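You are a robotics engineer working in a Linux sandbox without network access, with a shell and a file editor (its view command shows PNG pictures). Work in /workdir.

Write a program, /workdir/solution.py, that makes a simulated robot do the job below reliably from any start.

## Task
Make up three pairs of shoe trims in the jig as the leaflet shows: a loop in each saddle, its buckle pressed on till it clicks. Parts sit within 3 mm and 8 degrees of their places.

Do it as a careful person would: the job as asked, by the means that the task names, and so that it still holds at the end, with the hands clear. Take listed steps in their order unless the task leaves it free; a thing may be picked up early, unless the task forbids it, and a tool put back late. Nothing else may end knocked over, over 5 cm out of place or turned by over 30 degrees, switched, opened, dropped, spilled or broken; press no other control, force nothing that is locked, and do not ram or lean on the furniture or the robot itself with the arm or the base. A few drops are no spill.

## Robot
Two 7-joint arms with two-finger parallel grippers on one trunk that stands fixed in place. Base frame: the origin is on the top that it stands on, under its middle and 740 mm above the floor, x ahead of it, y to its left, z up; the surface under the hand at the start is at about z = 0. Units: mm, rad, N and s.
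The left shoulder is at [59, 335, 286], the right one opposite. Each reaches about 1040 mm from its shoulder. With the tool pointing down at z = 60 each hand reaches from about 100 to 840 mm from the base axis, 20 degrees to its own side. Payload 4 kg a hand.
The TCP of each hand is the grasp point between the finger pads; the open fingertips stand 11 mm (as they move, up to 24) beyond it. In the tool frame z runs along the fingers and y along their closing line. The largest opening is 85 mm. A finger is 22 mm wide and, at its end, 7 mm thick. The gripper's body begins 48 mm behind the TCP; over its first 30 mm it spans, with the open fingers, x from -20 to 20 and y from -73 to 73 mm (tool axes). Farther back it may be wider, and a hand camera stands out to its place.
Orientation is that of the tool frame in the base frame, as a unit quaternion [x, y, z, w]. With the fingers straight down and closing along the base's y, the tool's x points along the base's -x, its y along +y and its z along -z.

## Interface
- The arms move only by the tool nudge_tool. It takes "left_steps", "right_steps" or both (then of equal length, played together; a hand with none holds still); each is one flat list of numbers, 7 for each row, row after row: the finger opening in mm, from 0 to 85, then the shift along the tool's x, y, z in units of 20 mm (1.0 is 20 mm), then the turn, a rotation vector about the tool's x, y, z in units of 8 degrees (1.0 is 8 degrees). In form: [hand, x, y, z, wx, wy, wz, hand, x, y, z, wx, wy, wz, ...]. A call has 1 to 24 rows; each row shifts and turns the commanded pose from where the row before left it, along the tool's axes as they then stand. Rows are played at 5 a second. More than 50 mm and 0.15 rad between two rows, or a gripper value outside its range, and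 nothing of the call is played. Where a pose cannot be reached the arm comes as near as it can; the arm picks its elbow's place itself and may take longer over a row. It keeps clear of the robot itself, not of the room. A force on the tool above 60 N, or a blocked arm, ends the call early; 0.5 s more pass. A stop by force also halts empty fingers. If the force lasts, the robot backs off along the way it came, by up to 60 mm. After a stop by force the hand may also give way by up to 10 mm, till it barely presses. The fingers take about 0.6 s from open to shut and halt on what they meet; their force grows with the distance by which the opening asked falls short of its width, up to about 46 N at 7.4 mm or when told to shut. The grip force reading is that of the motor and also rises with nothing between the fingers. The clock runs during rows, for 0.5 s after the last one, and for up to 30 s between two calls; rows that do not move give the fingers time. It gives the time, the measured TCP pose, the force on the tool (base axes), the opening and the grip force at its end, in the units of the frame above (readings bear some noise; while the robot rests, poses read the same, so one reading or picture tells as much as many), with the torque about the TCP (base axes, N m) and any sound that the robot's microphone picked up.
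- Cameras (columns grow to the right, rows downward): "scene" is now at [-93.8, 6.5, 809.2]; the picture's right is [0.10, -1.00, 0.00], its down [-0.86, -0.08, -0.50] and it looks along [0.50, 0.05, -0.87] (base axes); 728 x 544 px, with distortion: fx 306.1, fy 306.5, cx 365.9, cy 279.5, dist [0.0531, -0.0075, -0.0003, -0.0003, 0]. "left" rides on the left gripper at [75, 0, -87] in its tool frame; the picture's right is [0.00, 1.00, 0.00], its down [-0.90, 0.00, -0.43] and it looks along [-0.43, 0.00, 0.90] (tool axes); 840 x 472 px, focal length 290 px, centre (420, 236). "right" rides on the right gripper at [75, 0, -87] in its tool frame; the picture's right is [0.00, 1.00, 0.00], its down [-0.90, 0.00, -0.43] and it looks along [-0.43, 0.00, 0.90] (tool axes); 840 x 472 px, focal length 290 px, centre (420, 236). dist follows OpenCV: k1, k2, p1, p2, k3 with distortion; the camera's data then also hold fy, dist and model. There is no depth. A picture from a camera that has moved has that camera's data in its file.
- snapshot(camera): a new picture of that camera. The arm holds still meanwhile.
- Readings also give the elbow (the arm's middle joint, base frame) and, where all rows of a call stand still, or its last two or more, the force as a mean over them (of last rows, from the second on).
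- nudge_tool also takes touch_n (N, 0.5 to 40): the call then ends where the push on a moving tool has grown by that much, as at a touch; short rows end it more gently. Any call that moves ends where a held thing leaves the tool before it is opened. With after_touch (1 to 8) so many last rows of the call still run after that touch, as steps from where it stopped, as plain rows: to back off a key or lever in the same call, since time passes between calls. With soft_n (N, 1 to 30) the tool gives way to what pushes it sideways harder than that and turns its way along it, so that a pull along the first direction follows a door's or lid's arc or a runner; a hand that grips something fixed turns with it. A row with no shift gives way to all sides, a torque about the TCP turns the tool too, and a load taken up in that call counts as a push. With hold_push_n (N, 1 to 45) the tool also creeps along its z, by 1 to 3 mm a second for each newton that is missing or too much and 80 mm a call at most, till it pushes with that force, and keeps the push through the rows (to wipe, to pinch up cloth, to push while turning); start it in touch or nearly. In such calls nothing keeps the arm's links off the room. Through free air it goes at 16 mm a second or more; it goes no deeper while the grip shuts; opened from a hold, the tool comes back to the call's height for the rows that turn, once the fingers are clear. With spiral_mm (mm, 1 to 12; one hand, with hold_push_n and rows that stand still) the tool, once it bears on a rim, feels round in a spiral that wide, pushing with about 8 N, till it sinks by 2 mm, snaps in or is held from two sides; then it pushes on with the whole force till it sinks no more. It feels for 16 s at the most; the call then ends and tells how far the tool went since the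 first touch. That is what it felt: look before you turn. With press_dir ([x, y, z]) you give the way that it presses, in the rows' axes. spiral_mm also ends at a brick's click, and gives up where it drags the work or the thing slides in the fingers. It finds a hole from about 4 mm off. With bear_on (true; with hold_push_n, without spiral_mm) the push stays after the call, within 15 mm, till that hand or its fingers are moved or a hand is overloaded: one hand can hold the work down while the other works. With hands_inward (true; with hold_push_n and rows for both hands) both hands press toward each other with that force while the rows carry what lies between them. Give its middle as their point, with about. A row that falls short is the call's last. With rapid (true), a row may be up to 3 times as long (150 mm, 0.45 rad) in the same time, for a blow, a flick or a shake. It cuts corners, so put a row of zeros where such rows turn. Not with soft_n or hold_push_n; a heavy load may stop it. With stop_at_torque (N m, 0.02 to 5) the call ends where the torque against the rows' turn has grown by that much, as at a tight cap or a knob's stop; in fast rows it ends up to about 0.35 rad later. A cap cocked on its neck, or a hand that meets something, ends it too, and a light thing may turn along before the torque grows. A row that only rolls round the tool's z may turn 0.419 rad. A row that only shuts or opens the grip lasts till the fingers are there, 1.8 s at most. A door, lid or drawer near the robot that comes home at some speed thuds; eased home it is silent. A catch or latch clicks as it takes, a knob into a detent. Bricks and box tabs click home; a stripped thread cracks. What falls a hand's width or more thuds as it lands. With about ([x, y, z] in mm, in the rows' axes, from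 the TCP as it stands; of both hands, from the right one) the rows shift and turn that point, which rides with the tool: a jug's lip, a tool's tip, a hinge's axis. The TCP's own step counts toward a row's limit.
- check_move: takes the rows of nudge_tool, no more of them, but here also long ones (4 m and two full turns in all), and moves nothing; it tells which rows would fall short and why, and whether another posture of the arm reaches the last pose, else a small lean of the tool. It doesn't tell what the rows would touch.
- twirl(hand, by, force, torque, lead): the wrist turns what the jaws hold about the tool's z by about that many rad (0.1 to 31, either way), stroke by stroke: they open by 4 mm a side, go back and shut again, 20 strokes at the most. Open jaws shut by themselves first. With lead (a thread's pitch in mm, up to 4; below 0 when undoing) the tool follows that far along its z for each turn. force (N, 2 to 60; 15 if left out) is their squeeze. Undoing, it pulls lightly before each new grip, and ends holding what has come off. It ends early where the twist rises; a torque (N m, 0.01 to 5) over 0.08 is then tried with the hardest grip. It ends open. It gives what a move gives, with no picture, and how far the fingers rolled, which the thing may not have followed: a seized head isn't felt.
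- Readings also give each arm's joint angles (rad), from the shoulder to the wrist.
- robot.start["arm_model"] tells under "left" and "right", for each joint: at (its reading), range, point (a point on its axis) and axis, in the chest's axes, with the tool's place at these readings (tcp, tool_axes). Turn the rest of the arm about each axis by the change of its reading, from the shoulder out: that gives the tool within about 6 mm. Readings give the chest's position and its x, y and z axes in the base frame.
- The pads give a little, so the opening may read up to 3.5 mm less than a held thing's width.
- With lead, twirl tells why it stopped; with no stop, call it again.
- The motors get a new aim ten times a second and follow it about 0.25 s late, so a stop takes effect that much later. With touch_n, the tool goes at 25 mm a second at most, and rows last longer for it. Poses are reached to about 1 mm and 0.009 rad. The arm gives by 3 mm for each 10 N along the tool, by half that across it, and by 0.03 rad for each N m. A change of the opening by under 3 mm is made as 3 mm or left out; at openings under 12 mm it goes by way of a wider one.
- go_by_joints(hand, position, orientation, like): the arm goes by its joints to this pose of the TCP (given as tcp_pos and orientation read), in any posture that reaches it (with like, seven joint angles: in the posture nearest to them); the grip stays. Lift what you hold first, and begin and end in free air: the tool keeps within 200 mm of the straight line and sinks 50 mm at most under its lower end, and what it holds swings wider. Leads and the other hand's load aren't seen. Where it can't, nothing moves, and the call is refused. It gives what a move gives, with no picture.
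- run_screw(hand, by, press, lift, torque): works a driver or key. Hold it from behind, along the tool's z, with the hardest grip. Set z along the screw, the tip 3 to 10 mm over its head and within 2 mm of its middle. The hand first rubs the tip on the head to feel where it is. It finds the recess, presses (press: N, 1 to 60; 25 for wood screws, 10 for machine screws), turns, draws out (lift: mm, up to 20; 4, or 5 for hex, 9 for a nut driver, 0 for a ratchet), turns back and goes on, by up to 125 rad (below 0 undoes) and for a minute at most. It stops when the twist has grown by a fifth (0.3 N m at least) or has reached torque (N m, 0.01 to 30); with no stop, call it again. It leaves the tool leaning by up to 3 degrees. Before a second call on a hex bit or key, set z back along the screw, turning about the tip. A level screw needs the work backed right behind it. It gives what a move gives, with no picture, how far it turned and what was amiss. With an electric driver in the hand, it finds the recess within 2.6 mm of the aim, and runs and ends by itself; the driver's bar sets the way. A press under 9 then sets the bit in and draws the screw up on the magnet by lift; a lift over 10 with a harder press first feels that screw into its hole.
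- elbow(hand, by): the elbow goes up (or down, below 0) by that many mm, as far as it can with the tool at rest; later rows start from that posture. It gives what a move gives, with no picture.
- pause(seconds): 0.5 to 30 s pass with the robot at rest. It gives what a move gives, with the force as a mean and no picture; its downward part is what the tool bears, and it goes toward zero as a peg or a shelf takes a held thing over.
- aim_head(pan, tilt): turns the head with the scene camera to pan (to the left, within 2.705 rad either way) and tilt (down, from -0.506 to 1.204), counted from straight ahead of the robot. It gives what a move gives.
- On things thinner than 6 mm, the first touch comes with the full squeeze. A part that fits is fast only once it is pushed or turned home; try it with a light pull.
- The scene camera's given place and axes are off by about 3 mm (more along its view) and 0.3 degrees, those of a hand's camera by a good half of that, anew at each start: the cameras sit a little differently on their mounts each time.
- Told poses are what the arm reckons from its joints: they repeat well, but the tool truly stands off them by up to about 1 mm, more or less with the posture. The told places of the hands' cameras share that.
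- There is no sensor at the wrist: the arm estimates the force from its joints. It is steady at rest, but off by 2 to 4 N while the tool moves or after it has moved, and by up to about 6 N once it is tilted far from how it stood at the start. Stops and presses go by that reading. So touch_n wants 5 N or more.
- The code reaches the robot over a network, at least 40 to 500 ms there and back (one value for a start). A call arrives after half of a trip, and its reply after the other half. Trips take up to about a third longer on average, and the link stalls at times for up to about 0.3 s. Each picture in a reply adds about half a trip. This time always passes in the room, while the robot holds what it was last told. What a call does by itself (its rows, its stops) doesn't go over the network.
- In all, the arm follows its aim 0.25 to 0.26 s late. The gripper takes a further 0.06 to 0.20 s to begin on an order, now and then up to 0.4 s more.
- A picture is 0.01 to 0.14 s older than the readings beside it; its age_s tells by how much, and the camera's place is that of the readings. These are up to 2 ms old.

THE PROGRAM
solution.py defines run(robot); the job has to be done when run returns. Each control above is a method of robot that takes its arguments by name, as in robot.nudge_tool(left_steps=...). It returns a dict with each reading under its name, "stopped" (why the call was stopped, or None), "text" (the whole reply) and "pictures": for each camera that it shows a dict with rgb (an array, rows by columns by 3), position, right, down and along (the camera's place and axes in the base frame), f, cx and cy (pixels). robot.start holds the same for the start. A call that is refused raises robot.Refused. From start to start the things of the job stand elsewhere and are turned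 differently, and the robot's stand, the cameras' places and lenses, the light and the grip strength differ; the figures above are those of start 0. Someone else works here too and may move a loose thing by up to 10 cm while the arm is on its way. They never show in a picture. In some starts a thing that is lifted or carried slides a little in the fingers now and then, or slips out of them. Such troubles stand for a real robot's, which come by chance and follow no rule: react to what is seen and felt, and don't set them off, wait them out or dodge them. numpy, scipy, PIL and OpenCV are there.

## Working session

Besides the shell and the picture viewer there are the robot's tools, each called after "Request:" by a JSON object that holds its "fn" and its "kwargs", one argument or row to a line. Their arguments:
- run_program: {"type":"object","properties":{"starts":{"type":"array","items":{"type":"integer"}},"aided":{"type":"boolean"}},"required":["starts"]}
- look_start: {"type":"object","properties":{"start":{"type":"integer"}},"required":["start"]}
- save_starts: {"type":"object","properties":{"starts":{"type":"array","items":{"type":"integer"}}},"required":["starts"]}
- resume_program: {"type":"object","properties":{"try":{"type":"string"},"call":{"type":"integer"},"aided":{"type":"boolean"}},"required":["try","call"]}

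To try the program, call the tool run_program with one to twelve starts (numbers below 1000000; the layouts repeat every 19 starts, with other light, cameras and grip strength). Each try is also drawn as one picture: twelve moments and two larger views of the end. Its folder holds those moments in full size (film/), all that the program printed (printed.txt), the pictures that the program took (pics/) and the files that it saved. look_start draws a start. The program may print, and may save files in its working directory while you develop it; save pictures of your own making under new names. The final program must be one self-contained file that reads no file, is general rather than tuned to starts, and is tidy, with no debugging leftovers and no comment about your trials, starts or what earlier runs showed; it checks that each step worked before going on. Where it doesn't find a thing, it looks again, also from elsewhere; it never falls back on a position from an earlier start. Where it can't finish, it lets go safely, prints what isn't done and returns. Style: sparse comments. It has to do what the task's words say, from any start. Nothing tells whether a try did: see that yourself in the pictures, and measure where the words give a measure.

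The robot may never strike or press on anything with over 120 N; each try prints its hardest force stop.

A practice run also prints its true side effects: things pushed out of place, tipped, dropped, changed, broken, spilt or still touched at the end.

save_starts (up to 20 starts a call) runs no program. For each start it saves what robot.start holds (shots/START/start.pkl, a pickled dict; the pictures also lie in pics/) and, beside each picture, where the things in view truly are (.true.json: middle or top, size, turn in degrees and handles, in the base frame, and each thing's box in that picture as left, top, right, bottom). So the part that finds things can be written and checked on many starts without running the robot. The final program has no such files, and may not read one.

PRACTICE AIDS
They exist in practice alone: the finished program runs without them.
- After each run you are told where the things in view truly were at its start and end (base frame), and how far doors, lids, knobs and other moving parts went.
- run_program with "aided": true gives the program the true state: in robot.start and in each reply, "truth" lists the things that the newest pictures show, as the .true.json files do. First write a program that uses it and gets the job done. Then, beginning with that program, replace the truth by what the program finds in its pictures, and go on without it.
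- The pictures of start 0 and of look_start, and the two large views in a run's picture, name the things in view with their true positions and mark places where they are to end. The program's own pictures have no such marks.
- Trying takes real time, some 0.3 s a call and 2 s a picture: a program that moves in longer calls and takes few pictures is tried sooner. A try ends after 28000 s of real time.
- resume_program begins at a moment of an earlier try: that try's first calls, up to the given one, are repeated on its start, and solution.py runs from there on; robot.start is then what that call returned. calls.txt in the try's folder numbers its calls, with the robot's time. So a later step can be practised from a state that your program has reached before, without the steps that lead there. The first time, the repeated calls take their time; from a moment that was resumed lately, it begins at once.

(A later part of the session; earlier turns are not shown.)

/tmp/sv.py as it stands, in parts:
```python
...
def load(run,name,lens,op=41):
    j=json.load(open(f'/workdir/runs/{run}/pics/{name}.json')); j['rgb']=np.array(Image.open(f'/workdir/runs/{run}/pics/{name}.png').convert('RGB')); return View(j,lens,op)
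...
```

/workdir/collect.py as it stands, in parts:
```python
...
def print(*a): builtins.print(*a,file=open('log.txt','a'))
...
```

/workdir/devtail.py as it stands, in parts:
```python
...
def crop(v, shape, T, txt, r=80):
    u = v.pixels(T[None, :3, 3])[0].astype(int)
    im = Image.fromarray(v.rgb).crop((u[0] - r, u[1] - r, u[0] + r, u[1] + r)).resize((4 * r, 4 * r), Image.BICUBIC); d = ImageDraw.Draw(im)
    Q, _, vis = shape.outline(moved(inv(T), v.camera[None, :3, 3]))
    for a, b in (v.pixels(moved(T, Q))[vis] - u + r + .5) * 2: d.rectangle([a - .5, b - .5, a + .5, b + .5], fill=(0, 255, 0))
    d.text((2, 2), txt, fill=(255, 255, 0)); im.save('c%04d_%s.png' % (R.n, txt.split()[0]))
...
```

Request:
{"fn": "run_program", "kwargs": {
  "starts": [211,212,213,214,215,216,209],
  "aided": false
}}

```text
start 211: the program ran to its end; ended at 960 s after 483 calls; force stops 0; side effects: none; picture: runs/044_start211/film.png
truly, at the start (base frame, mm): slotted loop middle [236.0, 313.0, 6.0], turned 64.0 degrees; slotted loop middle [171.0, 153.0, 6.0], turned -87.0 degrees; slotted loop middle [238.0, 128.0, 24.0], turned -92.0 degrees; slotted loop middle [436.0, 47.0, 6.0], turned -63.0 degrees; slotted loop middle [308.0, 288.0, 6.0], turned 94.0 degrees; slotted loop middle [368.0, 151.0, 24.0], turned -18.0 degrees; pronged buckle middle [253.0, -378.0, 23.0], turned 29.0 degrees; pronged buckle middle [268.0, -229.0, 23.0], turned 30.0 degrees; pronged buckle middle [191.0, -275.0, 23.0], turned 31.0 degrees; pronged buckle middle [299.0, -280.0, 23.0], turned 32.0 degrees; pronged buckle middle [222.0, -326.0, 23.0], turned 33.0 degrees; pronged buckle middle [330.0, -332.0, 23.0], turned 34.0 degrees; buckle rest middle [260.0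, -303.0, 9.0], turned -59.0 degrees; loop rest middle [319.0, 159.0, 9.0], turned -90.0 degrees; leaflet middle [603.0, -59.0, 133.0], turned -85.0 degrees; gauge peg middle [355.0, 366.0, 45.0], turned -90.0 degrees
truly, at the end (base frame, mm): slotted loop middle [267.0, 14.0, 32.0], turned 0.0 degrees; slotted loop middle [355.0, 14.0, 32.0], turned 0.0 degrees; slotted loop middle [355.0, -50.0, 32.0], turned 180.0 degrees; slotted loop middle [267.0, -50.0, 32.0], turned 0.0 degrees; slotted loop middle [267.0, -114.0, 32.0], turned 0.0 degrees; slotted loop middle [355.0, -114.0, 32.0], turned 0.0 degrees; pronged buckle middle [355.0, 14.0, 38.0], turned 0.0 degrees; pronged buckle middle [267.0, 14.0, 38.0], turned 1.0 degrees; pronged buckle middle [267.0, -50.0, 38.0], turned 0.0 degrees; pronged buckle middle [355.0, -50.0, 38.0], turned 0.0 degrees; pronged buckle middle [267.0, -114.0, 38.0], turned 0.0 degrees; pronged buckle middle [355.0, -114.0, 38.0], turned 0.0 degrees; fine hole punch middle [305.0, 454.0, 34.0], turned -90.0 degrees; wide hole punch middle [355.0, 454.0, 34.0], turned -90.0 degrees; leather swatch middle [279.0, -700.0, 19.0], turned -90.0 degrees; leather swatch middle [357.0, -700.0, 19.0], turned -90.0 degrees
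All six trims are made up.

start 212: the program ran to its end; ended at 913 s after 497 calls; force stops 1, the hardest at 60 N; side effects: none; picture: runs/044_start212/film.png
truly, at the start (base frame, mm): slotted loop middle [140.0, 267.0, 15.0], turned -176.0 degrees; slotted loop middle [369.0, 338.0, 9.0], turned 137.0 degrees; slotted loop middle [159.0, 153.0, 12.0], turned -173.0 degrees; slotted loop middle [224.0, 185.0, 15.0], turned -85.0 degrees; slotted loop middle [219.0, 387.0, 6.0], turned 159.0 degrees; slotted loop middle [312.0, 165.0, 15.0], turned 79.0 degrees; pronged buckle middle [222.0, -277.0, 23.0], turned 10.0 degrees; pronged buckle middle [286.0, -141.0, 23.0], turned 11.0 degrees; pronged buckle middle [198.0, -159.0, 23.0], turned 12.0 degrees; pronged buckle middle [298.0, -200.0, 23.0], turned 13.0 degrees; pronged buckle middle [210.0, -218.0, 23.0], turned 14.0 degrees; pronged buckle middle [310.0, -258.0, 23.0], turned 15.0 degrees; leaflet middle [509.0, 7.0, 133.0], turned -93.0 degrees; buckle rest middle [254.0, -209.0, 9.0], turned -78.0 degrees; loop rest middle [255.0, 270.0, 9.0], turned -90.0 degrees; gauge peg middle [305.0, 466.0, 45.0], turned -90.0 degrees
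truly, at the end (base frame, mm): slotted loop middle [217.0, 114.0, 32.0], turned -180.0 degrees; slotted loop middle [305.0, 114.0, 32.0], turned 180.0 degrees; slotted loop middle [217.0, 50.0, 32.0], turned -180.0 degrees; slotted loop middle [305.0, 50.0, 32.0], turned 0.0 degrees; slotted loop middle [217.0, -14.0, 32.0], turned -180.0 degrees; slotted loop middle [305.0, -14.0, 32.0], turned 0.0 degrees; pronged buckle middle [305.0, 114.0, 38.0], turned 1.0 degrees; pronged buckle middle [217.0, 114.0, 38.0], turned 0.0 degrees; pronged buckle middle [217.0, 50.0, 38.0], turned 0.0 degrees; pronged buckle middle [305.0, 50.0, 38.0], turned -1.0 degrees; pronged buckle middle [217.0, -14.0, 38.0], turned 0.0 degrees; pronged buckle middle [305.0, -14.0, 38.0], turned 0.0 degrees; wide hole punch middle [305.0, 554.0, 34.0], turned -90.0 degrees; fine hole punch middle [255.0, 554.0, 34.0], turned -90.0 degrees; gauge peg middle [255.0, 510.0, 45.0], turned -90.0 degrees; fine hole punch middle [305.0, 510.0, 34.0], turned -90.0 degrees
All six trims are made up.

start 213: the program ran to its end; ended at 968 s after 530 calls; force stops 2, the hardest at 60 N; side effects: none; picture: runs/044_start213/film.png
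truly, at the start (base frame, mm): slotted loop middle [406.0, 392.0, 15.0], turned -165.0 degrees; slotted loop middle [174.0, 176.0, 12.0], turned 35.0 degrees; slotted loop middle [168.0, -23.0, 6.0], turned 15.0 degrees; slotted loop middle [182.0, 315.0, 13.0], turned 112.0 degrees; slotted loop middle [224.0, 382.0, 16.0], turned -168.0 degrees; slotted loop middle [321.0, 404.0, 16.0], turned -133.0 degrees; pronged buckle middle [337.0, -216.0, 23.0], turned 4.0 degrees; pronged buckle middle [414.0, -88.0, 23.0], turned 5.0 degrees; pronged buckle middle [324.0, -97.0, 23.0], turned 6.0 degrees; pronged buckle middle [420.0, -147.0, 23.0], turned 7.0 degrees; pronged buckle middle [330.0, -157.0, 23.0], turned 8.0 degrees; pronged buckle middle [426.0, -207.0, 23.0], turned 9.0 degrees; buckle rest middle [375.0, -152.0, 9.0], turned -84.0 degrees; gauge peg middle [355.0, 516.0, 45.0], turned -90.0 degrees; loop rest middle [291.0, 348.0, 9.0], turned -106.0 degrees; wide hole punch middle [305.0, 516.0, 34.0], turned -90.0 degrees
truly, at the end (base frame, mm): slotted loop middle [355.0, 164.0, 32.0], turned -180.0 degrees; slotted loop middle [267.0, 164.0, 32.0], turned -180.0 degrees; slotted loop middle [355.0, 100.0, 32.0], turned 0.0 degrees; slotted loop middle [267.0, 100.0, 32.0], turned 180.0 degrees; slotted loop middle [267.0, 36.0, 32.0], turned 180.0 degrees; slotted loop middle [355.0, 36.0, 32.0], turned 180.0 degrees; pronged buckle middle [355.0, 164.0, 38.0], turned 0.0 degrees; pronged buckle middle [267.0, 164.0, 38.0], turned 0.0 degrees; pronged buckle middle [355.0, 100.0, 38.0], turned 0.0 degrees; pronged buckle middle [267.0, 100.0, 38.0], turned 1.0 degrees; pronged buckle middle [355.0, 36.0, 38.0], turned 1.0 degrees; pronged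 buckle middle [267.0, 36.0, 38.0], turned 1.0 degrees; gauge peg middle [305.0, 560.0, 45.0], turned -90.0 degrees; fine hole punch middle [305.0, 604.0, 34.0], turned -90.0 degrees; wide hole punch middle [355.0, 604.0, 34.0], turned -90.0 degrees; fine hole punch middle [355.0, 560.0, 34.0], turned -90.0 degrees
All six trims are made up.

start 214: the program ran to its end; ended at 1365 s after 615 calls; force stops 0; side effects: none; picture: runs/044_start214/film.png
truly, at the start (base frame, mm): slotted loop middle [137.0, -57.0, 12.0], turned 138.0 degrees; slotted loop middle [146.0, 156.0, 6.0], turned 72.0 degrees; slotted loop middle [225.0, 233.0, 15.0], turned -116.0 degrees; slotted loop middle [333.0, 290.0, 6.0], turned 173.0 degrees; slotted loop middle [141.0, 20.0, 12.0], turned 3.0 degrees; slotted loop middle [253.0, 157.0, 24.0], turned 170.0 degrees; pronged buckle middle [185.0, -356.0, 23.0], turned -6.0 degrees; pronged buckle middle [284.0, -243.0, 23.0], turned -5.0 degrees; pronged buckle middle [194.0, -237.0, 23.0], turned -4.0 degrees; pronged buckle middle [280.0, -303.0, 23.0], turned -3.0 degrees; pronged buckle middle [190.0, -297.0, 23.0], turned -2.0 degrees; pronged buckle middle [275.0, -363.0, 23.0], turned -1.0 degrees; leaflet middle [534.0, -40.0, 133.0], turned -80.0 degrees; buckle rest middle [235.0, -300.0, 9.0], turned -94.0 degrees; loop rest middle [271.0, 163.0, 9.0], turned -84.0 degrees
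truly, at the end (base frame, mm): slotted loop middle [305.0, 14.0, 32.0], turned 180.0 degrees; slotted loop middle [217.0, 14.0, 32.0], turned 0.0 degrees; slotted loop middle [305.0, -50.0, 32.0], turned -180.0 degrees; slotted loop middle [217.0, -50.0, 32.0], turned -180.0 degrees; slotted loop middle [217.0, -114.0, 32.0], turned 0.0 degrees; slotted loop middle [306.0, -114.0, 32.0], turned -180.0 degrees; pronged buckle middle [305.0, 14.0, 38.0], turned 0.0 degrees; pronged buckle middle [217.0, 14.0, 38.0], turned 0.0 degrees; pronged buckle middle [305.0, -50.0, 38.0], turned 0.0 degrees; pronged buckle middle [217.0, -50.0, 38.0], turned 0.0 degrees; pronged buckle middle [217.0, -114.0, 38.0], turned 0.0 degrees; pronged buckle middle [306.0, -114.0, 38.0], turned 0.0 degrees; wide hole punch middle [305.0, 454.0, 34.0], turned -90.0 degrees; fine hole punch middle [255.0, 454.0, 34.0], turned -90.0 degrees; leather swatch middle [307.0, -700.0, 19.0], turned -90.0 degrees; leather swatch middle [229.0, -700.0, 19.0], turned -90.0 degrees
All six trims are made up.

start 215: the program ran to its end; ended at 900 s after 497 calls; force stops 0; side effects: none; picture: runs/044_start215/film.png
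truly, at the start (base frame, mm): slotted loop middle [308.0, 314.0, 15.0], turned -95.0 degrees; slotted loop middle [391.0, 305.0, 6.0], turned -141.0 degrees; slotted loop middle [425.0, -87.0, 12.0], turned 35.0 degrees; slotted loop middle [197.0, -16.0, 12.0], turned -60.0 degrees; slotted loop middle [268.0, 147.0, 15.0], turned -131.0 degrees; slotted loop middle [428.0, 39.0, 6.0], turned -85.0 degrees; pronged buckle middle [219.0, -303.0, 23.0], turned -18.0 degrees; pronged buckle middle [339.0, -214.0, 23.0], turned -17.0 degrees; pronged buckle middle [253.0, -188.0, 23.0], turned -16.0 degrees; pronged buckle middle [322.0, -271.0, 23.0], turned -15.0 degrees; pronged buckle middle [236.0, -246.0, 23.0], turned -14.0 degrees; pronged buckle middle [305.0, -329.0, 23.0], turned -13.0 degrees; leaflet middle [591.0, -24.0, 133.0], turned -86.0 degrees; buckle rest middle [279.0, -259.0, 9.0], turned -106.0 degrees; loop rest middle [258.0, 224.0, 9.0], turned -106.0 degrees; gauge peg middle [355.0, 416.0, 45.0], turned -90.0 degrees
truly, at the end (base frame, mm): slotted loop middle [356.0, 64.0, 32.0], turned -180.0 degrees; slotted loop middle [268.0, 64.0, 32.0], turned -180.0 degrees; slotted loop middle [267.0, 0.0, 32.0], turned 0.0 degrees; slotted loop middle [355.0, 0.0, 32.0], turned 0.0 degrees; slotted loop middle [355.0, -64.0, 32.0], turned 180.0 degrees; slotted loop middle [267.0, -64.0, 32.0], turned -180.0 degrees; pronged buckle middle [356.0, 64.0, 38.0], turned 0.0 degrees; pronged buckle middle [268.0, 64.0, 38.0], turned 0.0 degrees; pronged buckle middle [355.0, 0.0, 38.0], turned 0.0 degrees; pronged buckle middle [267.0, 0.0, 38.0], turned 0.0 degrees; pronged buckle middle [355.0, -64.0, 38.0], turned 0.0 degrees; pronged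 buckle middle [267.0, -64.0, 38.0], turned 0.0 degrees; fine hole punch middle [305.0, 504.0, 34.0], turned -90.0 degrees; wide hole punch middle [355.0, 504.0, 34.0], turned -90.0 degrees; gauge peg middle [305.0, 460.0, 45.0], turned -90.0 degrees; leather swatch middle [279.0, -650.0, 19.0], turned -90.0 degrees
All six trims are made up.

start 216: the program ran to its end; ended at 1065 s after 629 calls; force stops 0; side effects: none; picture: runs/044_start216/film.png
truly, at the start (base frame, mm): slotted loop middle [378.0, 176.0, 6.0], turned -82.0 degrees; slotted loop middle [191.0, 391.0, 6.0], turned -145.0 degrees; slotted loop middle [131.0, 243.0, 9.0], turned 127.0 degrees; slotted loop middle [143.0, 13.0, 12.0], turned -14.0 degrees; slotted loop middle [292.0, 291.0, 24.0], turned -74.0 degrees; slotted loop middle [130.0, 124.0, 12.0], turned 55.0 degrees; pronged buckle middle [260.0, -268.0, 23.0], turned -3.0 degrees; pronged buckle middle [352.0, -150.0, 23.0], turned -2.0 degrees; pronged buckle middle [262.0, -148.0, 23.0], turned -1.0 degrees; pronged buckle middle [351.0, -210.0, 23.0], turned 0.0 degrees; pronged buckle middle [261.0, -208.0, 23.0], turned 1.0 degrees; pronged buckle middle [350.0, -270.0, 23.0], turned 2.0 degrees; leaflet middle [529.0, -21.0, 133.0], turned -92.0 degrees; buckle rest middle [306.0, -209.0, 9.0], turned -91.0 degrees; loop rest middle [255.0, 270.0, 9.0], turned -90.0 degrees; leather swatch middle [307.0, -600.0, 19.0], turned -90.0 degrees
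truly, at the end (base frame, mm): slotted loop middle [217.0, 114.0, 32.0], turned -180.0 degrees; slotted loop middle [305.0, 114.0, 32.0], turned -180.0 degrees; slotted loop middle [305.0, 50.0, 32.0], turned -180.0 degrees; slotted loop middle [217.0, 50.0, 32.0], turned 0.0 degrees; slotted loop middle [305.0, -14.0, 32.0], turned -180.0 degrees; slotted loop middle [217.0, -14.0, 32.0], turned 0.0 degrees; pronged buckle middle [217.0, 114.0, 38.0], turned 0.0 degrees; pronged buckle middle [305.0, 114.0, 38.0], turned 0.0 degrees; pronged buckle middle [217.0, 50.0, 38.0], turned 0.0 degrees; pronged buckle middle [305.0, 50.0, 38.0], turned -1.0 degrees; pronged buckle middle [305.0, -14.0, 38.0], turned 0.0 degrees; pronged buckle middle [217.0, -14.0, 38.0], turned -1.0 degrees; wide hole punch middle [305.0, 554.0, 34.0], turned -90.0 degrees; fine hole punch middle [255.0, 554.0, 34.0], turned -90.0 degrees; gauge peg middle [255.0, 510.0, 45.0], turned -90.0 degrees; fine hole punch middle [305.0, 510.0, 34.0], turned -90.0 degrees
All six trims are made up.

start 209: the program ran to its end; ended at 815 s after 462 calls; force stops 1, the hardest at 60 N; side effects: none; picture: runs/044_start209/film.png
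truly, at the start (base frame, mm): slotted loop middle [364.0, 112.0, 21.0], turned -100.0 degrees; slotted loop middle [374.0, 234.0, 15.0], turned -141.0 degrees; slotted loop middle [222.0, -106.0, 12.0], turned 19.0 degrees; slotted loop middle [368.0, 330.0, 6.0], turned 0.0 degrees; slotted loop middle [274.0, 214.0, 24.0], turned 145.0 degrees; slotted loop middle [265.0, 328.0, 6.0], turned -172.0 degrees; pronged buckle middle [203.0, -307.0, 23.0], turned -12.0 degrees; pronged buckle middle [313.0, -204.0, 23.0], turned -11.0 degrees; pronged buckle middle [224.0, -189.0, 23.0], turned -10.0 degrees; pronged buckle middle [302.0, -263.0, 23.0], turned -9.0 degrees; pronged buckle middle [214.0, -248.0, 23.0], turned -8.0 degrees; pronged buckle middle [292.0, -322.0, 23.0], turned -7.0 degrees; leaflet middle [562.0, -81.0, 133.0], turned -100.0 degrees; loop rest middle [285.0, 194.0, 9.0], turned -81.0 degrees; buckle rest middle [258.0, -255.0, 9.0], turned -100.0 degrees; gauge peg middle [355.0, 416.0, 45.0], turned -90.0 degrees
truly, at the end (base frame, mm): slotted loop middle [355.0, 64.0, 32.0], turned 180.0 degrees; slotted loop middle [267.0, 64.0, 32.0], turned -180.0 degrees; slotted loop middle [355.0, 0.0, 32.0], turned 0.0 degrees; slotted loop middle [267.0, 0.0, 32.0], turned 0.0 degrees; slotted loop middle [355.0, -64.0, 32.0], turned -180.0 degrees; slotted loop middle [267.0, -64.0, 32.0], turned 180.0 degrees; pronged buckle middle [355.0, 64.0, 38.0], turned 1.0 degrees; pronged buckle middle [267.0, 64.0, 38.0], turned 0.0 degrees; pronged buckle middle [267.0, 0.0, 38.0], turned 2.0 degrees; pronged buckle middle [355.0, 0.0, 38.0], turned 0.0 degrees; pronged buckle middle [267.0, -64.0, 38.0], turned 1.0 degrees; pronged buckle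 middle [355.0, -64.0, 38.0], turned 0.0 degrees; fine hole punch middle [305.0, 504.0, 34.0], turned -90.0 degrees; wide hole punch middle [355.0, 504.0, 34.0], turned -90.0 degrees; gauge peg middle [305.0, 460.0, 45.0], turned -90.0 degrees; leather swatch middle [279.0, -650.0, 19.0], turned -90.0 degrees
All six trims are made up.
```

View /workdir/runs/044_start209/film.png

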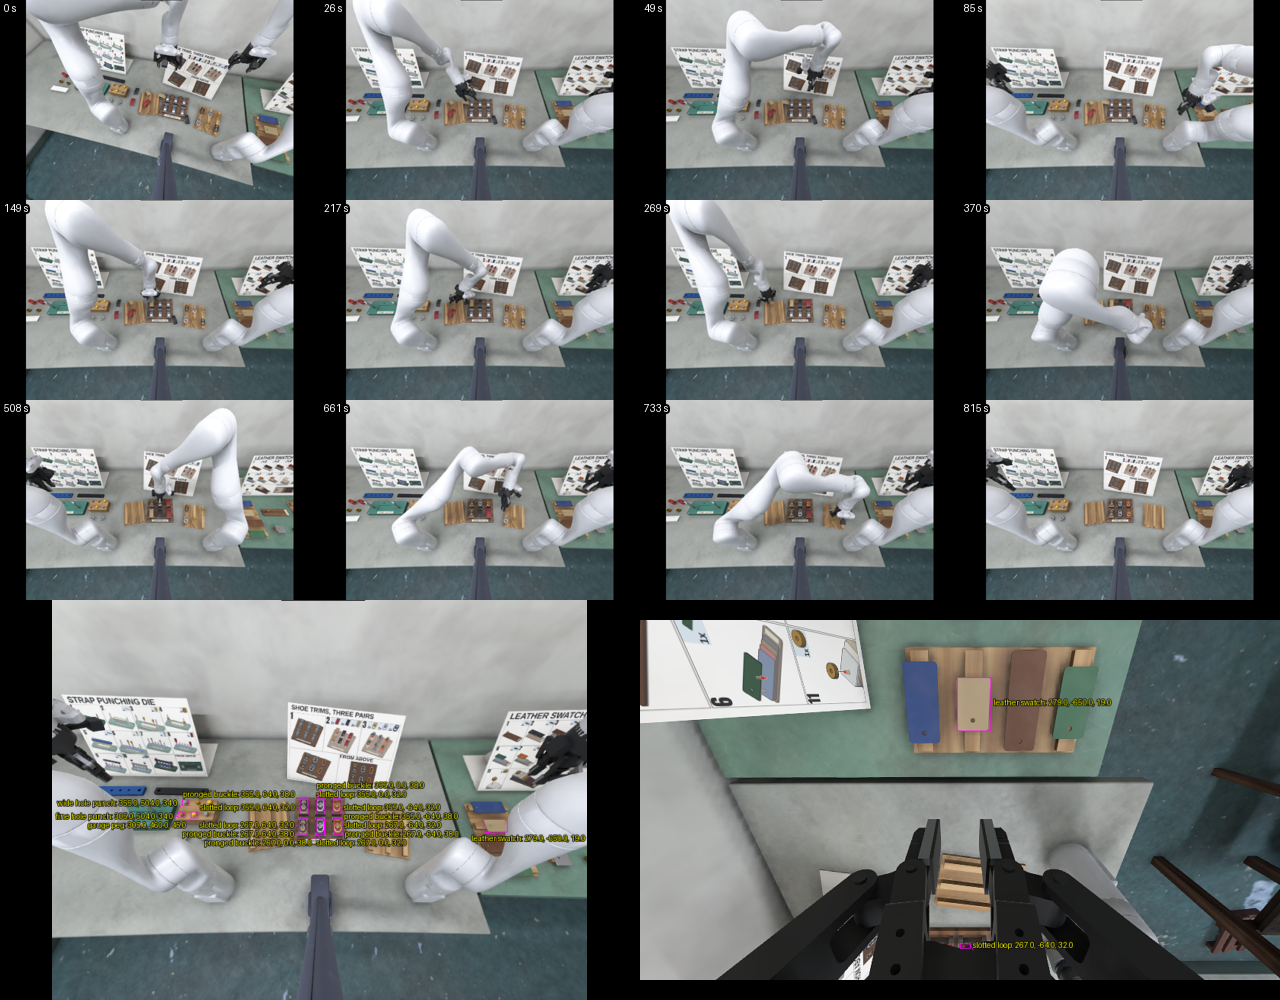

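```bash
cd /workdir && ls runs/044_start209/film runs/044_start209/pics | head -30; ls runs/044_start209/pics | tail -12; tail -5 runs/044_start209/calls.txt | cut -c1-300; cat /tmp/mont.py; for d in runs/043_* runs/044_*; do echo $d; cat $d/printed.txt; done
```

```text
runs/044_start209/film:
00_0s.png
01_26s.png
02_49s.png
03_85s.png
04_149s.png
05_217s.png
06_269s.png
07_370s.png
08_508s.png
09_661s.png
10_733s.png
11_815s.png

runs/044_start209/pics:
000_left.json
000_left.png
000_right.json
000_right.png
000_scene.json
000_scene.png
001_scene.json
001_scene.png
007_scene.json
007_scene.png
011_left.json
011_left.png
013_left.json
013_left.png
016_left.json
487_left.json
487_left.png
502_right.json
502_right.png
504_right.json
504_right.png
506_right.json
506_right.png
508_right.json
508_right.png
510_right.json
510_right.png
458 802.5 s snapshot
459 807.8 s go_by_joints
460 807.9 s snapshot
461 809.0 s go_by_joints
462 814.6 s go_by_joints
import sys,glob,json,numpy as np
from PIL import Image, ImageDraw
run,a,b,step=sys.argv[1],int(sys.argv[2]),int(sys.argv[3]),int(sys.argv[4]); P=np.array(eval(sys.argv[5]),float); R=float(sys.argv[6]) if len(sys.argv)>6 else 110
fs=sorted(glob.glob(f'/workdir/runs/{run}/pics/*.png'),key=lambda f:int(f.split('/')[-1].split('_')[0]))
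out=[]
for f in fs:
    n=int(f.split('/')[-1].split('_')[0])
    if not a<=n<=b or 'scene' in f: continue
    j=json.load(open(f[:-4]+'.json')); d=P-j['position']; z=d@j['along']
    if z<40 or z>420: continue
    u,v=j['cx']+j['f']*(d@j['right'])/z,j['cy']+j['f']*(d@j['down'])/z
    if not(30<u<810 and 20<v<440): continue
    r=R*j['f']/z
    c=Image.open(f).convert('RGB').crop((int(u-r),int(v-r),int(u+r),int(v+r))).resize((250,250),Image.BICUBIC); ImageDraw.Draw(c).text((2,2),f.split('/')[-1][:-4],fill=(255,255,0)); out.append(c)
out=out[::step][:24]; W=6
M=Image.new('RGB',(250*W,250*((len(out)+W-1)//W)))
for i,c in enumerate(out): M.paste(c,(250*(i%W),250*(i//W)))
M.save('/tmp/m.png'); print(len(out))
runs/043_start204
All six trims are made up.
runs/043_start205
All six trims are made up.
runs/043_start206
All six trims are made up.
runs/043_start207
All six trims are made up.
runs/043_start208
All six trims are made up.
runs/043_start210
All six trims are made up.
runs/043_start222
All six trims are made up.
runs/044_start209
All six trims are made up.
runs/044_start211
All six trims are made up.
runs/044_start212
All six trims are made up.
runs/044_start213
All six trims are made up.
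runs/044_start214
All six trims are made up.
runs/044_start215
All six trims are made up.
runs/044_start216
All six trims are made up.
```

```bash
cd /workdir && cat > /tmp/ends.py <<'E'
import glob,json,numpy as np,sys,cv2
from PIL import Image, ImageDraw
runs=sorted(glob.glob('/workdir/runs/043_*')+glob.glob('/workdir/runs/044_*'))
def num(f): return int(f.split('/')[-1].split('_')[0])
out=[]
for r in runs:
    fs=sorted([f for f in glob.glob(r+'/pics/*.png') if 'scene' not in f],key=num)
    f=fs[-2]
    j=json.load(open(f[:-4]+'.json'))
    im=Image.open(f).convert('RGB')
    p=np.array(j['position']);a=np.array(j['along'])
    print(r[-12:],f.split('/')[-1],np.round(p),np.round(a,2))
    c=im.crop((220,40,620,380)); ImageDraw.Draw(c).text((2,2),r[-8:],fill=(255,255,0)); out.append(c)
W=4
M=Image.new('RGB',(400*W,340*((len(out)+W-1)//W)))
for i,c in enumerate(out): M.paste(c,(400*(i%W),340*(i//W)))
M.save('/tmp/ends.png')
E
python3 /tmp/ends.py
```

```text
043_start204 568_left.png [202. -64. 184.] [ 0.7   0.4  -0.59]
043_start205 497_left.png [376. 211. 184.] [-0.52 -0.42 -0.75]
043_start206 782_left.png [133.  48. 183.] [ 0.81  0.   -0.59]
043_start207 555_right.png [378. 103. 218.] [-0.23 -0.41 -0.88]
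043_start208 521_left.png [376. 211. 183.] [-0.5  -0.62 -0.61]
043_start210 571_left.png [376. 209. 184.] [-0.5  -0.62 -0.61]
043_start222 594_right.png [ 312. -173.  184.] [ 0.24 -0.62 -0.74]
044_start209 508_right.png [375. 104. 217.] [-0.23 -0.41 -0.88]
044_start211 529_right.png [198.  14. 184.] [ 0.7  -0.4  -0.59]
044_start212 543_left.png [132.  48. 184.] [ 0.81 -0.   -0.59]
044_start213 574_left.png [375. 211. 183.] [-0.52 -0.42 -0.74]
044_start214 668_right.png [327.  52. 217.] [-0.11 -0.44 -0.89]
044_start215 542_right.png [200.  61. 183.] [ 0.7  -0.41 -0.59]
044_start216 677_left.png [326. -55. 217.] [-0.11  0.44 -0.89]
```

View /tmp/ends.png

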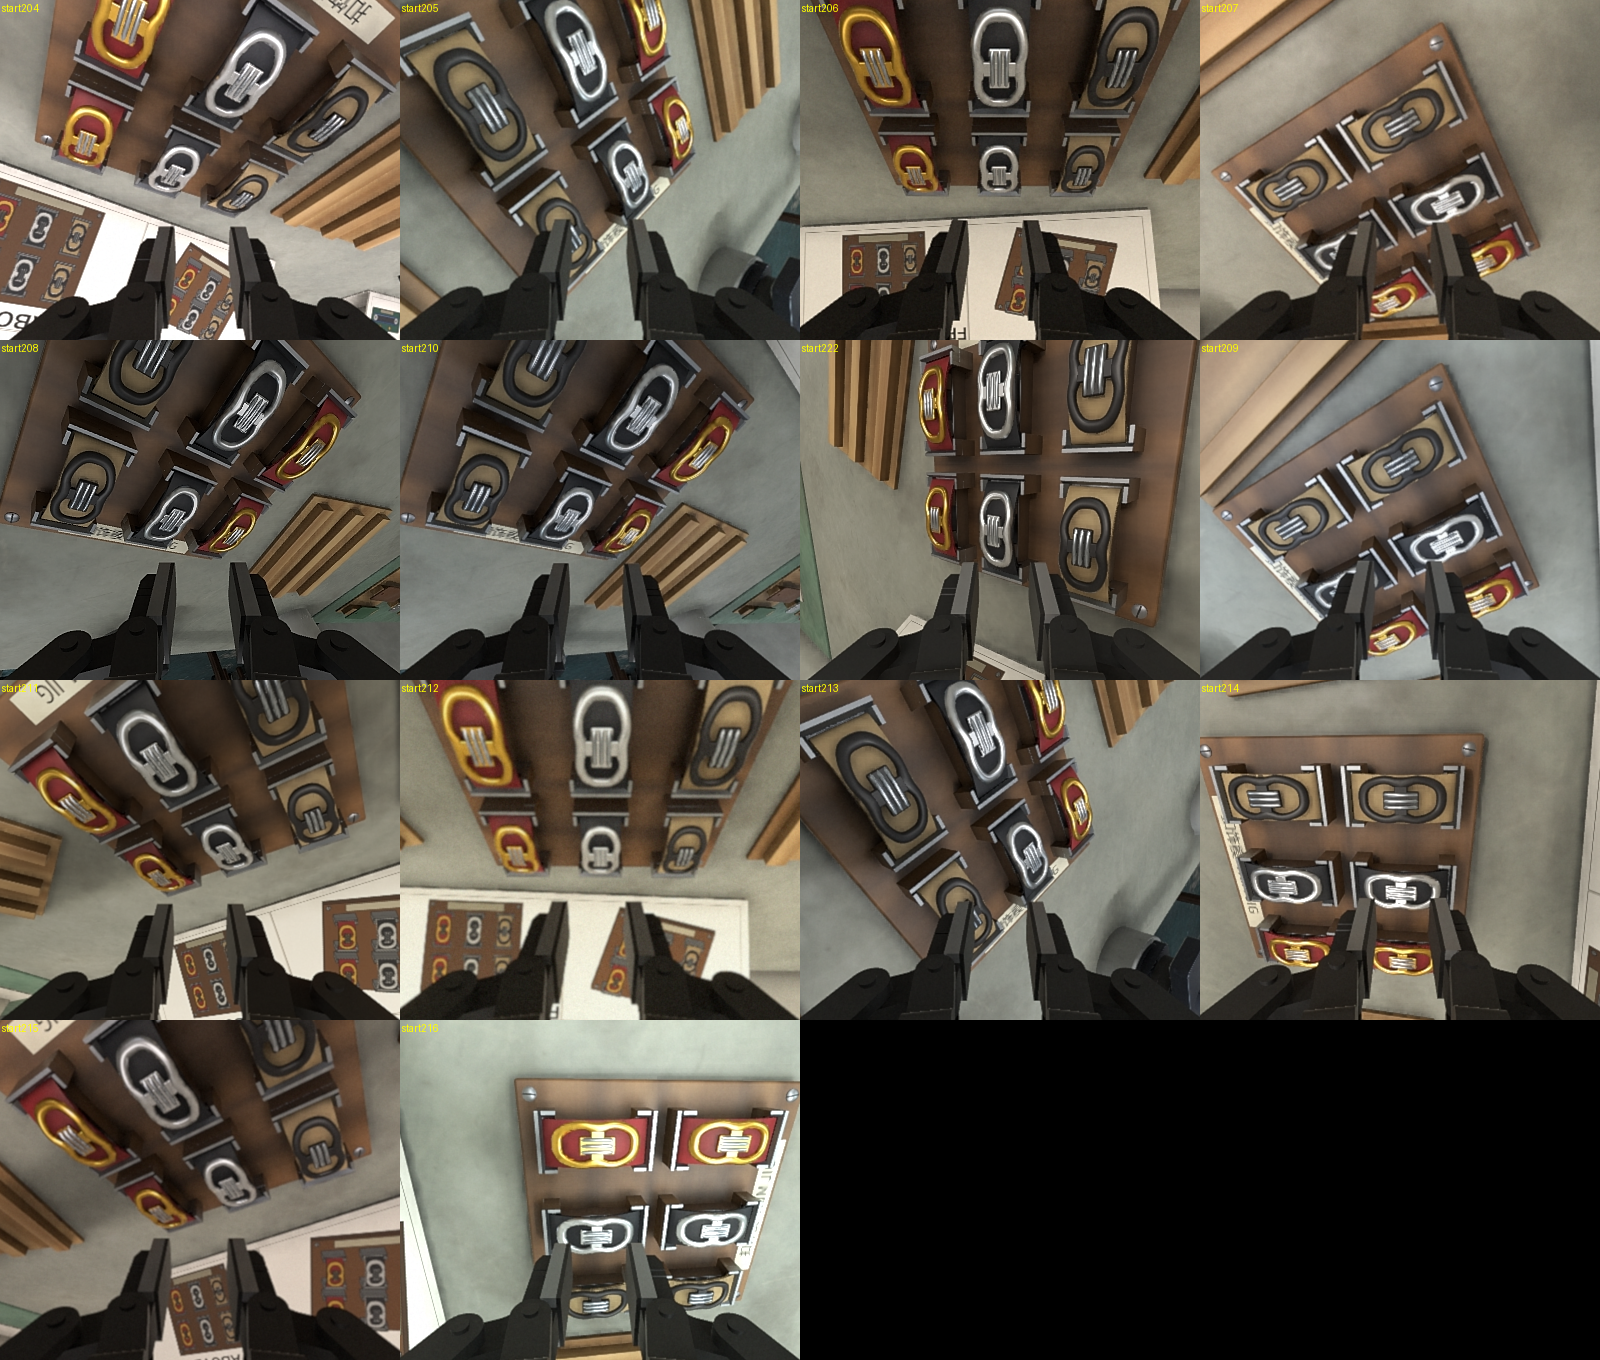

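```bash
cd /workdir && head -20 runs/044_start213/calls.txt; for d in runs/043_* runs/044_*; do echo $d $(grep -ciE 'stop|force|left the|slip|thud' $d/calls.txt); done; grep -iE 'stop|force|left the|slip|thud' runs/044_start213/calls.txt | cut -c1-220 | head -40; cat runs/044_start213/pics/574_left.json | head -50
```

```text
1 0.1 s snapshot
2 9.3 s go_by_joints
3 12.7 s go_by_joints
4 14.0 s aim_head
5 14.2 s snapshot
6 15.3 s go_by_joints
7 19.3 s go_by_joints
8 19.4 s snapshot
9 22.3 s go_by_joints
10 22.5 s snapshot
11 28.7 s go_by_joints
12 28.9 s snapshot
13 34.5 s go_by_joints
14 34.7 s snapshot
15 38.4 s go_by_joints
16 38.6 s snapshot
17 41.5 s go_by_joints
18 41.6 s snapshot
19 44.6 s go_by_joints
20 44.8 s snapshot
runs/043_start204 0
runs/043_start205 0
runs/043_start206 0
runs/043_start207 0
runs/043_start208 0
runs/043_start210 0
runs/043_start222 0
runs/044_start209 0
runs/044_start211 0
runs/044_start212 0
runs/044_start213 0
runs/044_start214 0
runs/044_start215 0
runs/044_start216 0
{"position": [375.4, 211.2, 183.1], "right": [-0.3821, -0.6649, 0.6419], "down": [-0.7636, 0.6184, 0.1861], "along": [-0.5206, -0.419, -0.744], "f": 289.6, "cx": 420.0, "cy": 236.0, "age_s": 0.044}
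```

```bash
cd /workdir && cat /tmp/full.py; cat devtail.py | head -80; grep -n "^def \|^class \|    def " solution.py | wc -l; grep -n "^def \|^class \|    def " solution.py | sed 's/(.*//' | awk '{printf "%s %s %s; ", $1,$2,$3}'
```

```text
import sys,glob,json,numpy as np
from PIL import Image, ImageDraw
run,a,b=sys.argv[1],int(sys.argv[2]),int(sys.argv[3])
fs=[f for f in sorted(glob.glob(f'/workdir/runs/{run}/pics/*.png'),key=lambda f:int(f.split('/')[-1].split('_')[0])) if a<=int(f.split('/')[-1].split('_')[0])<=b][:12]
M=Image.new('RGB',(480*3,270*((len(fs)+2)//3)))
for i,f in enumerate(fs):
    c=Image.open(f).convert('RGB').resize((480,270),Image.BICUBIC); ImageDraw.Draw(c).text((2,2),f.split('/')[-1][:-4]+' '+str(np.round(json.load(open(f[:-4]+'.json'))['position'])),fill=(255,255,0)); M.paste(c,(480*(i%3),270*(i//3)))
M.save('/tmp/m.png')


import builtins, pickle, time, traceback
from PIL import Image, ImageDraw
np.set_printoptions(precision=1, suppress=True, linewidth=250)
def log(*a): builtins.print(*a, file=open('log.txt', 'a'))
def P(T): return 'None' if T is None else '%s y%.1f t%.1f' % (T[:3, 3], np.degrees(np.arctan2(T[1, 0], T[0, 0])), np.degrees(np.arccos(np.clip(T[2, 2], -1, 1))))
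def Gs(G):
    if G is None: return 'None'
    I = inv(G); return 'part-in-tool %s pitch %.1f roll %.1f' % (I[:3, 3], np.degrees(np.arctan2(I[0, 2], -I[2, 2])), np.degrees(np.arcsin(I[1, 2])))
LIMIT, CHAOS = 3000, 0
class Proxy:
    def __init__(s, r): s.r = r; s.start = r.start; s.Refused = r.Refused; s.n = 0; s.t = 0; s.truth = None
    def __getattr__(s, k):
        def f(**kw):
            s.n += 1
            if s.t > LIMIT: raise KeyboardInterrupt
            try: out = getattr(s.r, k)(**kw)
            except s.r.Refused as e:
                log('   REFUSED', s.n, k, np.array(kw.get('position', 0)), kw.get('hand'), np.array(kw.get('like', 0)), str(e)[:60]); raise
            s.t = out.get('time', s.t)
            h = kw.get('hand') or kw.get('camera') or ('left' if 'left_steps' in kw else 'right')
            if h + '_tcp_pos' in out:
                builtins.print(s.n, k[:5], h[0], out[h + '_tcp_pos'], 'F', out[h + '_ft_force'], 'w', out[h + '_grip_width'], out[h + '_grasp_force'], kw.get(h + '_steps', [''])[0], {a: b for a, b in kw.items() if a in ('touch_n', 'hold_push_n', 'spiral_mm')} or '', out.get('heard') or '', str(out.get('stopped') or '')[:12] + str(out.get('stopped') or '')[30:90], file=open('all.txt', 'a'))
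            if k == 'snapshot': s.truth = out.get('truth')
            if k == 'check_move':
                if 'fall short' in out['text']: log('   SHORT', s.n, out['text'][:200])
            elif out.get('heard') or (out.get('stopped') and 'as much as was asked' not in str(out['stopped'])): log('   #%d' % s.n, k, kw.get('hold_push_n', ''), 'stopped:', str(out.get('stopped'))[:150], 'heard:', out.get('heard'))
            return out
        return f
DUMP = []
def hook(cls, name, after):
    f = getattr(cls, name)
    def g(self, *a, **k):
        r = f(self, *a, **k); after(self, r, *a); return r
    setattr(cls, name, g)
def crop(v, shape, T, txt, r=80):
    u = v.pixels(T[None, :3, 3])[0].astype(int)
    im = Image.fromarray(v.rgb).crop((u[0] - r, u[1] - r, u[0] + r, u[1] + r)).resize((4 * r, 4 * r), Image.BICUBIC); d = ImageDraw.Draw(im)
    Q, _, vis = shape.outline(moved(inv(T), v.camera[None, :3, 3]))
    for a, b in (v.pixels(moved(T, Q))[vis] - u + r + .5) * 2: d.rectangle([a - .5, b - .5, a + .5, b + .5], fill=(0, 255, 0))
    d.text((2, 2), txt, fill=(255, 255, 0)); im.save('c%04d_%s.png' % (R.n, txt.split()[0]))
def truth_of(T):
    ts = [t for t in R.truth or () if t['name'] in ('slotted loop', 'pronged buckle')]
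    if not ts: return ''
    t = min(ts, key=lambda t: norm(T[:3, 3] - t['centre'])); return 'err %s %.1f tilt %s' % (T[:3, 3] - t['centre'], (np.degrees(np.arctan2(T[1, 0], T[0, 0])) - t['yaw'] + 90) % 180 - 90, t['tilt'])
def h_held(job, r, arm, item, grip):
    v, G = r; log('  #%d held w%.1f' % (R.n, arm.width), Gs(G), '| was', Gs(grip), truth_of(arm.tool @ inv(G)) if G is not None else '')
    if G is not None: crop(v, item.shape, arm.tool @ inv(G), 'held')
    if 0: DUMP.append(dict(n=R.n, rgb=v.rgb, told=v.told, focal=v.focal, centre=v.centre, opening=v.opening, offset=v.lens.offset, table=v.lens.table, tool=arm.tool, grip=grip, G=G, shape=item.shape.name, colour=item.colour, jig=job.room.jig, truth=R.truth))
hook(Job, 'held', h_held)
hook(Job, 'survey', lambda job, r: log('#%d t%.0f SURVEY' % (R.n, R.t), len(job.room.rests), 'rests;', '; '.join('%s %s %.2f %s' % (i.colour, i.shape.name[0], i.score, i.pose[:3, 3].round().astype(int)) for i in job.room.loose)))
hook(Job, 'choose', lambda job, r, shape, colour: log('#%d t%.0f choose' % (R.n, R.t), colour, shape.name, r and P(r.pose)))
hook(Job, 'inspect', lambda job, r, arm, item, *a: log('  #%d inspect' % R.n, arm.name, r and '%.2f %s %s' % (item.score, P(item.pose), truth_of(item.pose))))
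hook(Job, 'sits', lambda job, r, item, saddle, *a: log('  #%d sits' % R.n, r, item.shape.name, saddle, P(inv(job.room.seat(item.shape, saddle)) @ item.pose), truth_of(item.pose)))
hook(Job, 'insert', lambda job, r, arm, shape, saddle, tool: log('  #%d insert' % R.n, r, (arm.tool - tool)[:3, 3], 'w', arm.width))
hook(Job, 'audit', lambda job, r: log('#%d t%.0f AUDIT missing' % (R.n, R.t), [(s.name, k) for s, k in job.missing()]))
def guard(name):
    f = getattr(Job, name)
    def g(self):
        try: f(self)
        except Exception: log(traceback.format_exc()); raise
    setattr(Job, name, g)
guard('work'); guard('finish')
hook(Job, 'pick', lambda job, r, *a: log('  #%d pick' % R.n, r and '%s w%.0f lean %.0f' % (r[0].name, r[2], lean(a[0].pose @ r[1]) / DEG)))
hook(Job, 'fail', lambda job, r, arm, tool: log('  #%d FAIL' % R.n, traceback.extract_stack()[-3].name, traceback.extract_stack()[-3].lineno, arm.name, P(tool), 'at', arm.tool[:3, 3], 'w', arm.width))
hook(Job, 'descend', lambda job, r, arm, tool, *a: log('  #%d lower h %.1f' % (R.n, r), P(tool), 'off', (arm.tool - tool)[:2, 3], 'F', arm.reading[arm.name + '_ft_force']))
hook(Job, 'press', lambda job, r, saddle: log('  #%d press' % R.n, r))
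hook(Job, 'lay_aside', lambda job, r, arm, item, *a: log('  #%d laid' % R.n, P(item.pose)))
hook(Job, 'deliver', lambda job, r, *a: log('  #%d deliver' % R.n, r))
hook(Job, 'shove', lambda job, r, arm, item, *a: log('  #%d SHOVE' % R.n, r and (P(r[0]), r[1][:3, 3]), 'part', P(item.pose)))
_deliver = Job.deliver
def chaos_deliver(job, arm, item, grip, width, saddle):
    if RNG.random() < CHAOS * (1 if item.shape is BUCKLE else .35):
        planner = Planner(job.room, job.arms, item, saddle, job.failures)
        (q,), (cost,) = planner.seating(arm, grip[None]); f = np.clip(RNG.uniform(-.25, 1.4), 0, 1)
        if cost.min() < np.inf:
            arm.swing(arm.joints + f * (q[cost.argmin()] - arm.joints), job.clear(arm))
            arm.slide(pose(RNG.normal(0, 1, 3) * [4, 4, 0] - Z * (RNG.uniform(0, 25) if f in (0, 1) else 0)) @ arm.aim @ spin(Y, RNG.normal(0, .15)))
            o = arm.opening; arm.grip(width + 4); arm.grip(o)
192
20:def pose ; 29:def spin ; 33:def frame ; 39:def inv ; 43:def moved ; 47:def turned ; 51:def rotvec ; 55:def yaw ; 59:def norm ; 63:def unit ; 67:def dot ; 71:def grid ; 81:def fingertip ; 86:def cells ; 91:def within ; 106:class Lens: ; 109: def __init__; 112: def learn_table; 121:class View: ; 122: def __init__; 131: def likeness; 139: def camera; 142: def pixels; 148: def shows; 158: def sample; 163: def from_above; 172:def mirrored ; 177:def rectangle ; 182:def dotted ; 192:class Fixture: ; 198: def __init__; 204: def hides; 210: def outline; 230:class Part: ; 236: def __init__; 247: def squeezed; 254: def outline; 264:def loop_arch ; 269:def loop_shape ; 279:def buckle_shape ; 284: def arch; 310:def edge_field ; 323:def match ; 331:def edge_match ; 336:def colour_field ; 348:def peaks ; 358:def spot_fixture ; 367:def spot_part ; 377:def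 tints ; 382:def edge_hints ; 417:def solve ; 427:def twist_rates ; 443:def calibrate ; 459:def refine ; 483:def adjusted ; 490:def fit_rest ; 497:def around ; 501:def coloured ; 514:def levelled ; 519:def best_fit ; 529:def blob ; 545:def fit_part ; 561:def best_views ; 570:def ring ; 575:def paired ; 580:def fingertips ; 584:def fingers ; 597:def disc ; 601:def index ; 607:def gap ; 612:def fixed_heights ; 623:def leaflet_heights ; 634:def stamp_fixture ; 641:class Item: ; 642: def __init__; 645: def like; 648: def distance; 651: def lies_on; 655:class Room: ; 658: def __init__; 663: def find_walls; 668: def seat; 671: def parts; 674: def heights; 684: def hover; 689: def on_table; 692: def in_place; 697: def trace; 700: def trust; 707: def covered; 711: def waiting; 716: def in_the_way; 720: def phantom; 730: def settle; 742: def find_rests; 748: def follow_rests; 761: def may_drag; 768: def sightings; 779: def find_parts; 790: def find_clutter; 808:def zyz ; 814:class Arm: ; 815: def __init__; 825: def tool; 830: def joints; 834: def width; 838: def holding; 841: def tool_at; 847: def postures; 867: def travel; 870: def note; 878: def clicked; 881: def route; 883: def free; 904: def swing; 909: def move_joints; 919: def rows; 927: def slide; 933: def can_slide; 936: def stay; 940: def push; 945: def grip; 949: def view; 960:def grips ; 974:def joined ; 993:def lean ; 997:def upward ; 1002:def lowest ; 1009:def ways_to_lie ; 1017:def hand_points ; 1021:def posture ; 1028:class Planner: ; 1031: def __init__; 1039: def tightness; 1048: def distrust; 1056: def access; 1064: def seating; 1079: def suits; 1083: def laying; 1092: def free_places; 1111: def staging; 1126: def grips; 1136: def rough_grips; 1156: def grasp; 1160: def best_of; 1190: def shove; 1231:class Stuck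 ; 1235:class Job: ; 1236: def __init__; 1245: def clear; 1249: def reach; 1262: def park; 1267: def use; 1274: def nearer; 1279: def look; 1294: def looks; 1301: def scene; 1308: def find_jig; 1320: def calibrate; 1335: def survey; 1357: def inspect; 1379: def unmoved; 1387: def sits; 1400: def confirm; 1407: def audit; 1413: def held; 1434: def planner; 1437: def fail; 1441: def withdraw; 1445: def release; 1450: def descend; 1456: def shove; 1472: def pick; 1474: def plan; 1513: def lay_aside; 1528: def put_back; 1540: def put_down; 1546: def aim; 1555: def insert; 1570: def deliver; 1575: def good; 1604: def press; 1626: def doubted; 1629: def choose; 1631: def promise; 1647: def attempt; 1659: def clear_away; 1667: def fill; 1687: def missing; 1691: def work; 1702: def finish; 1709:def run ; 
```

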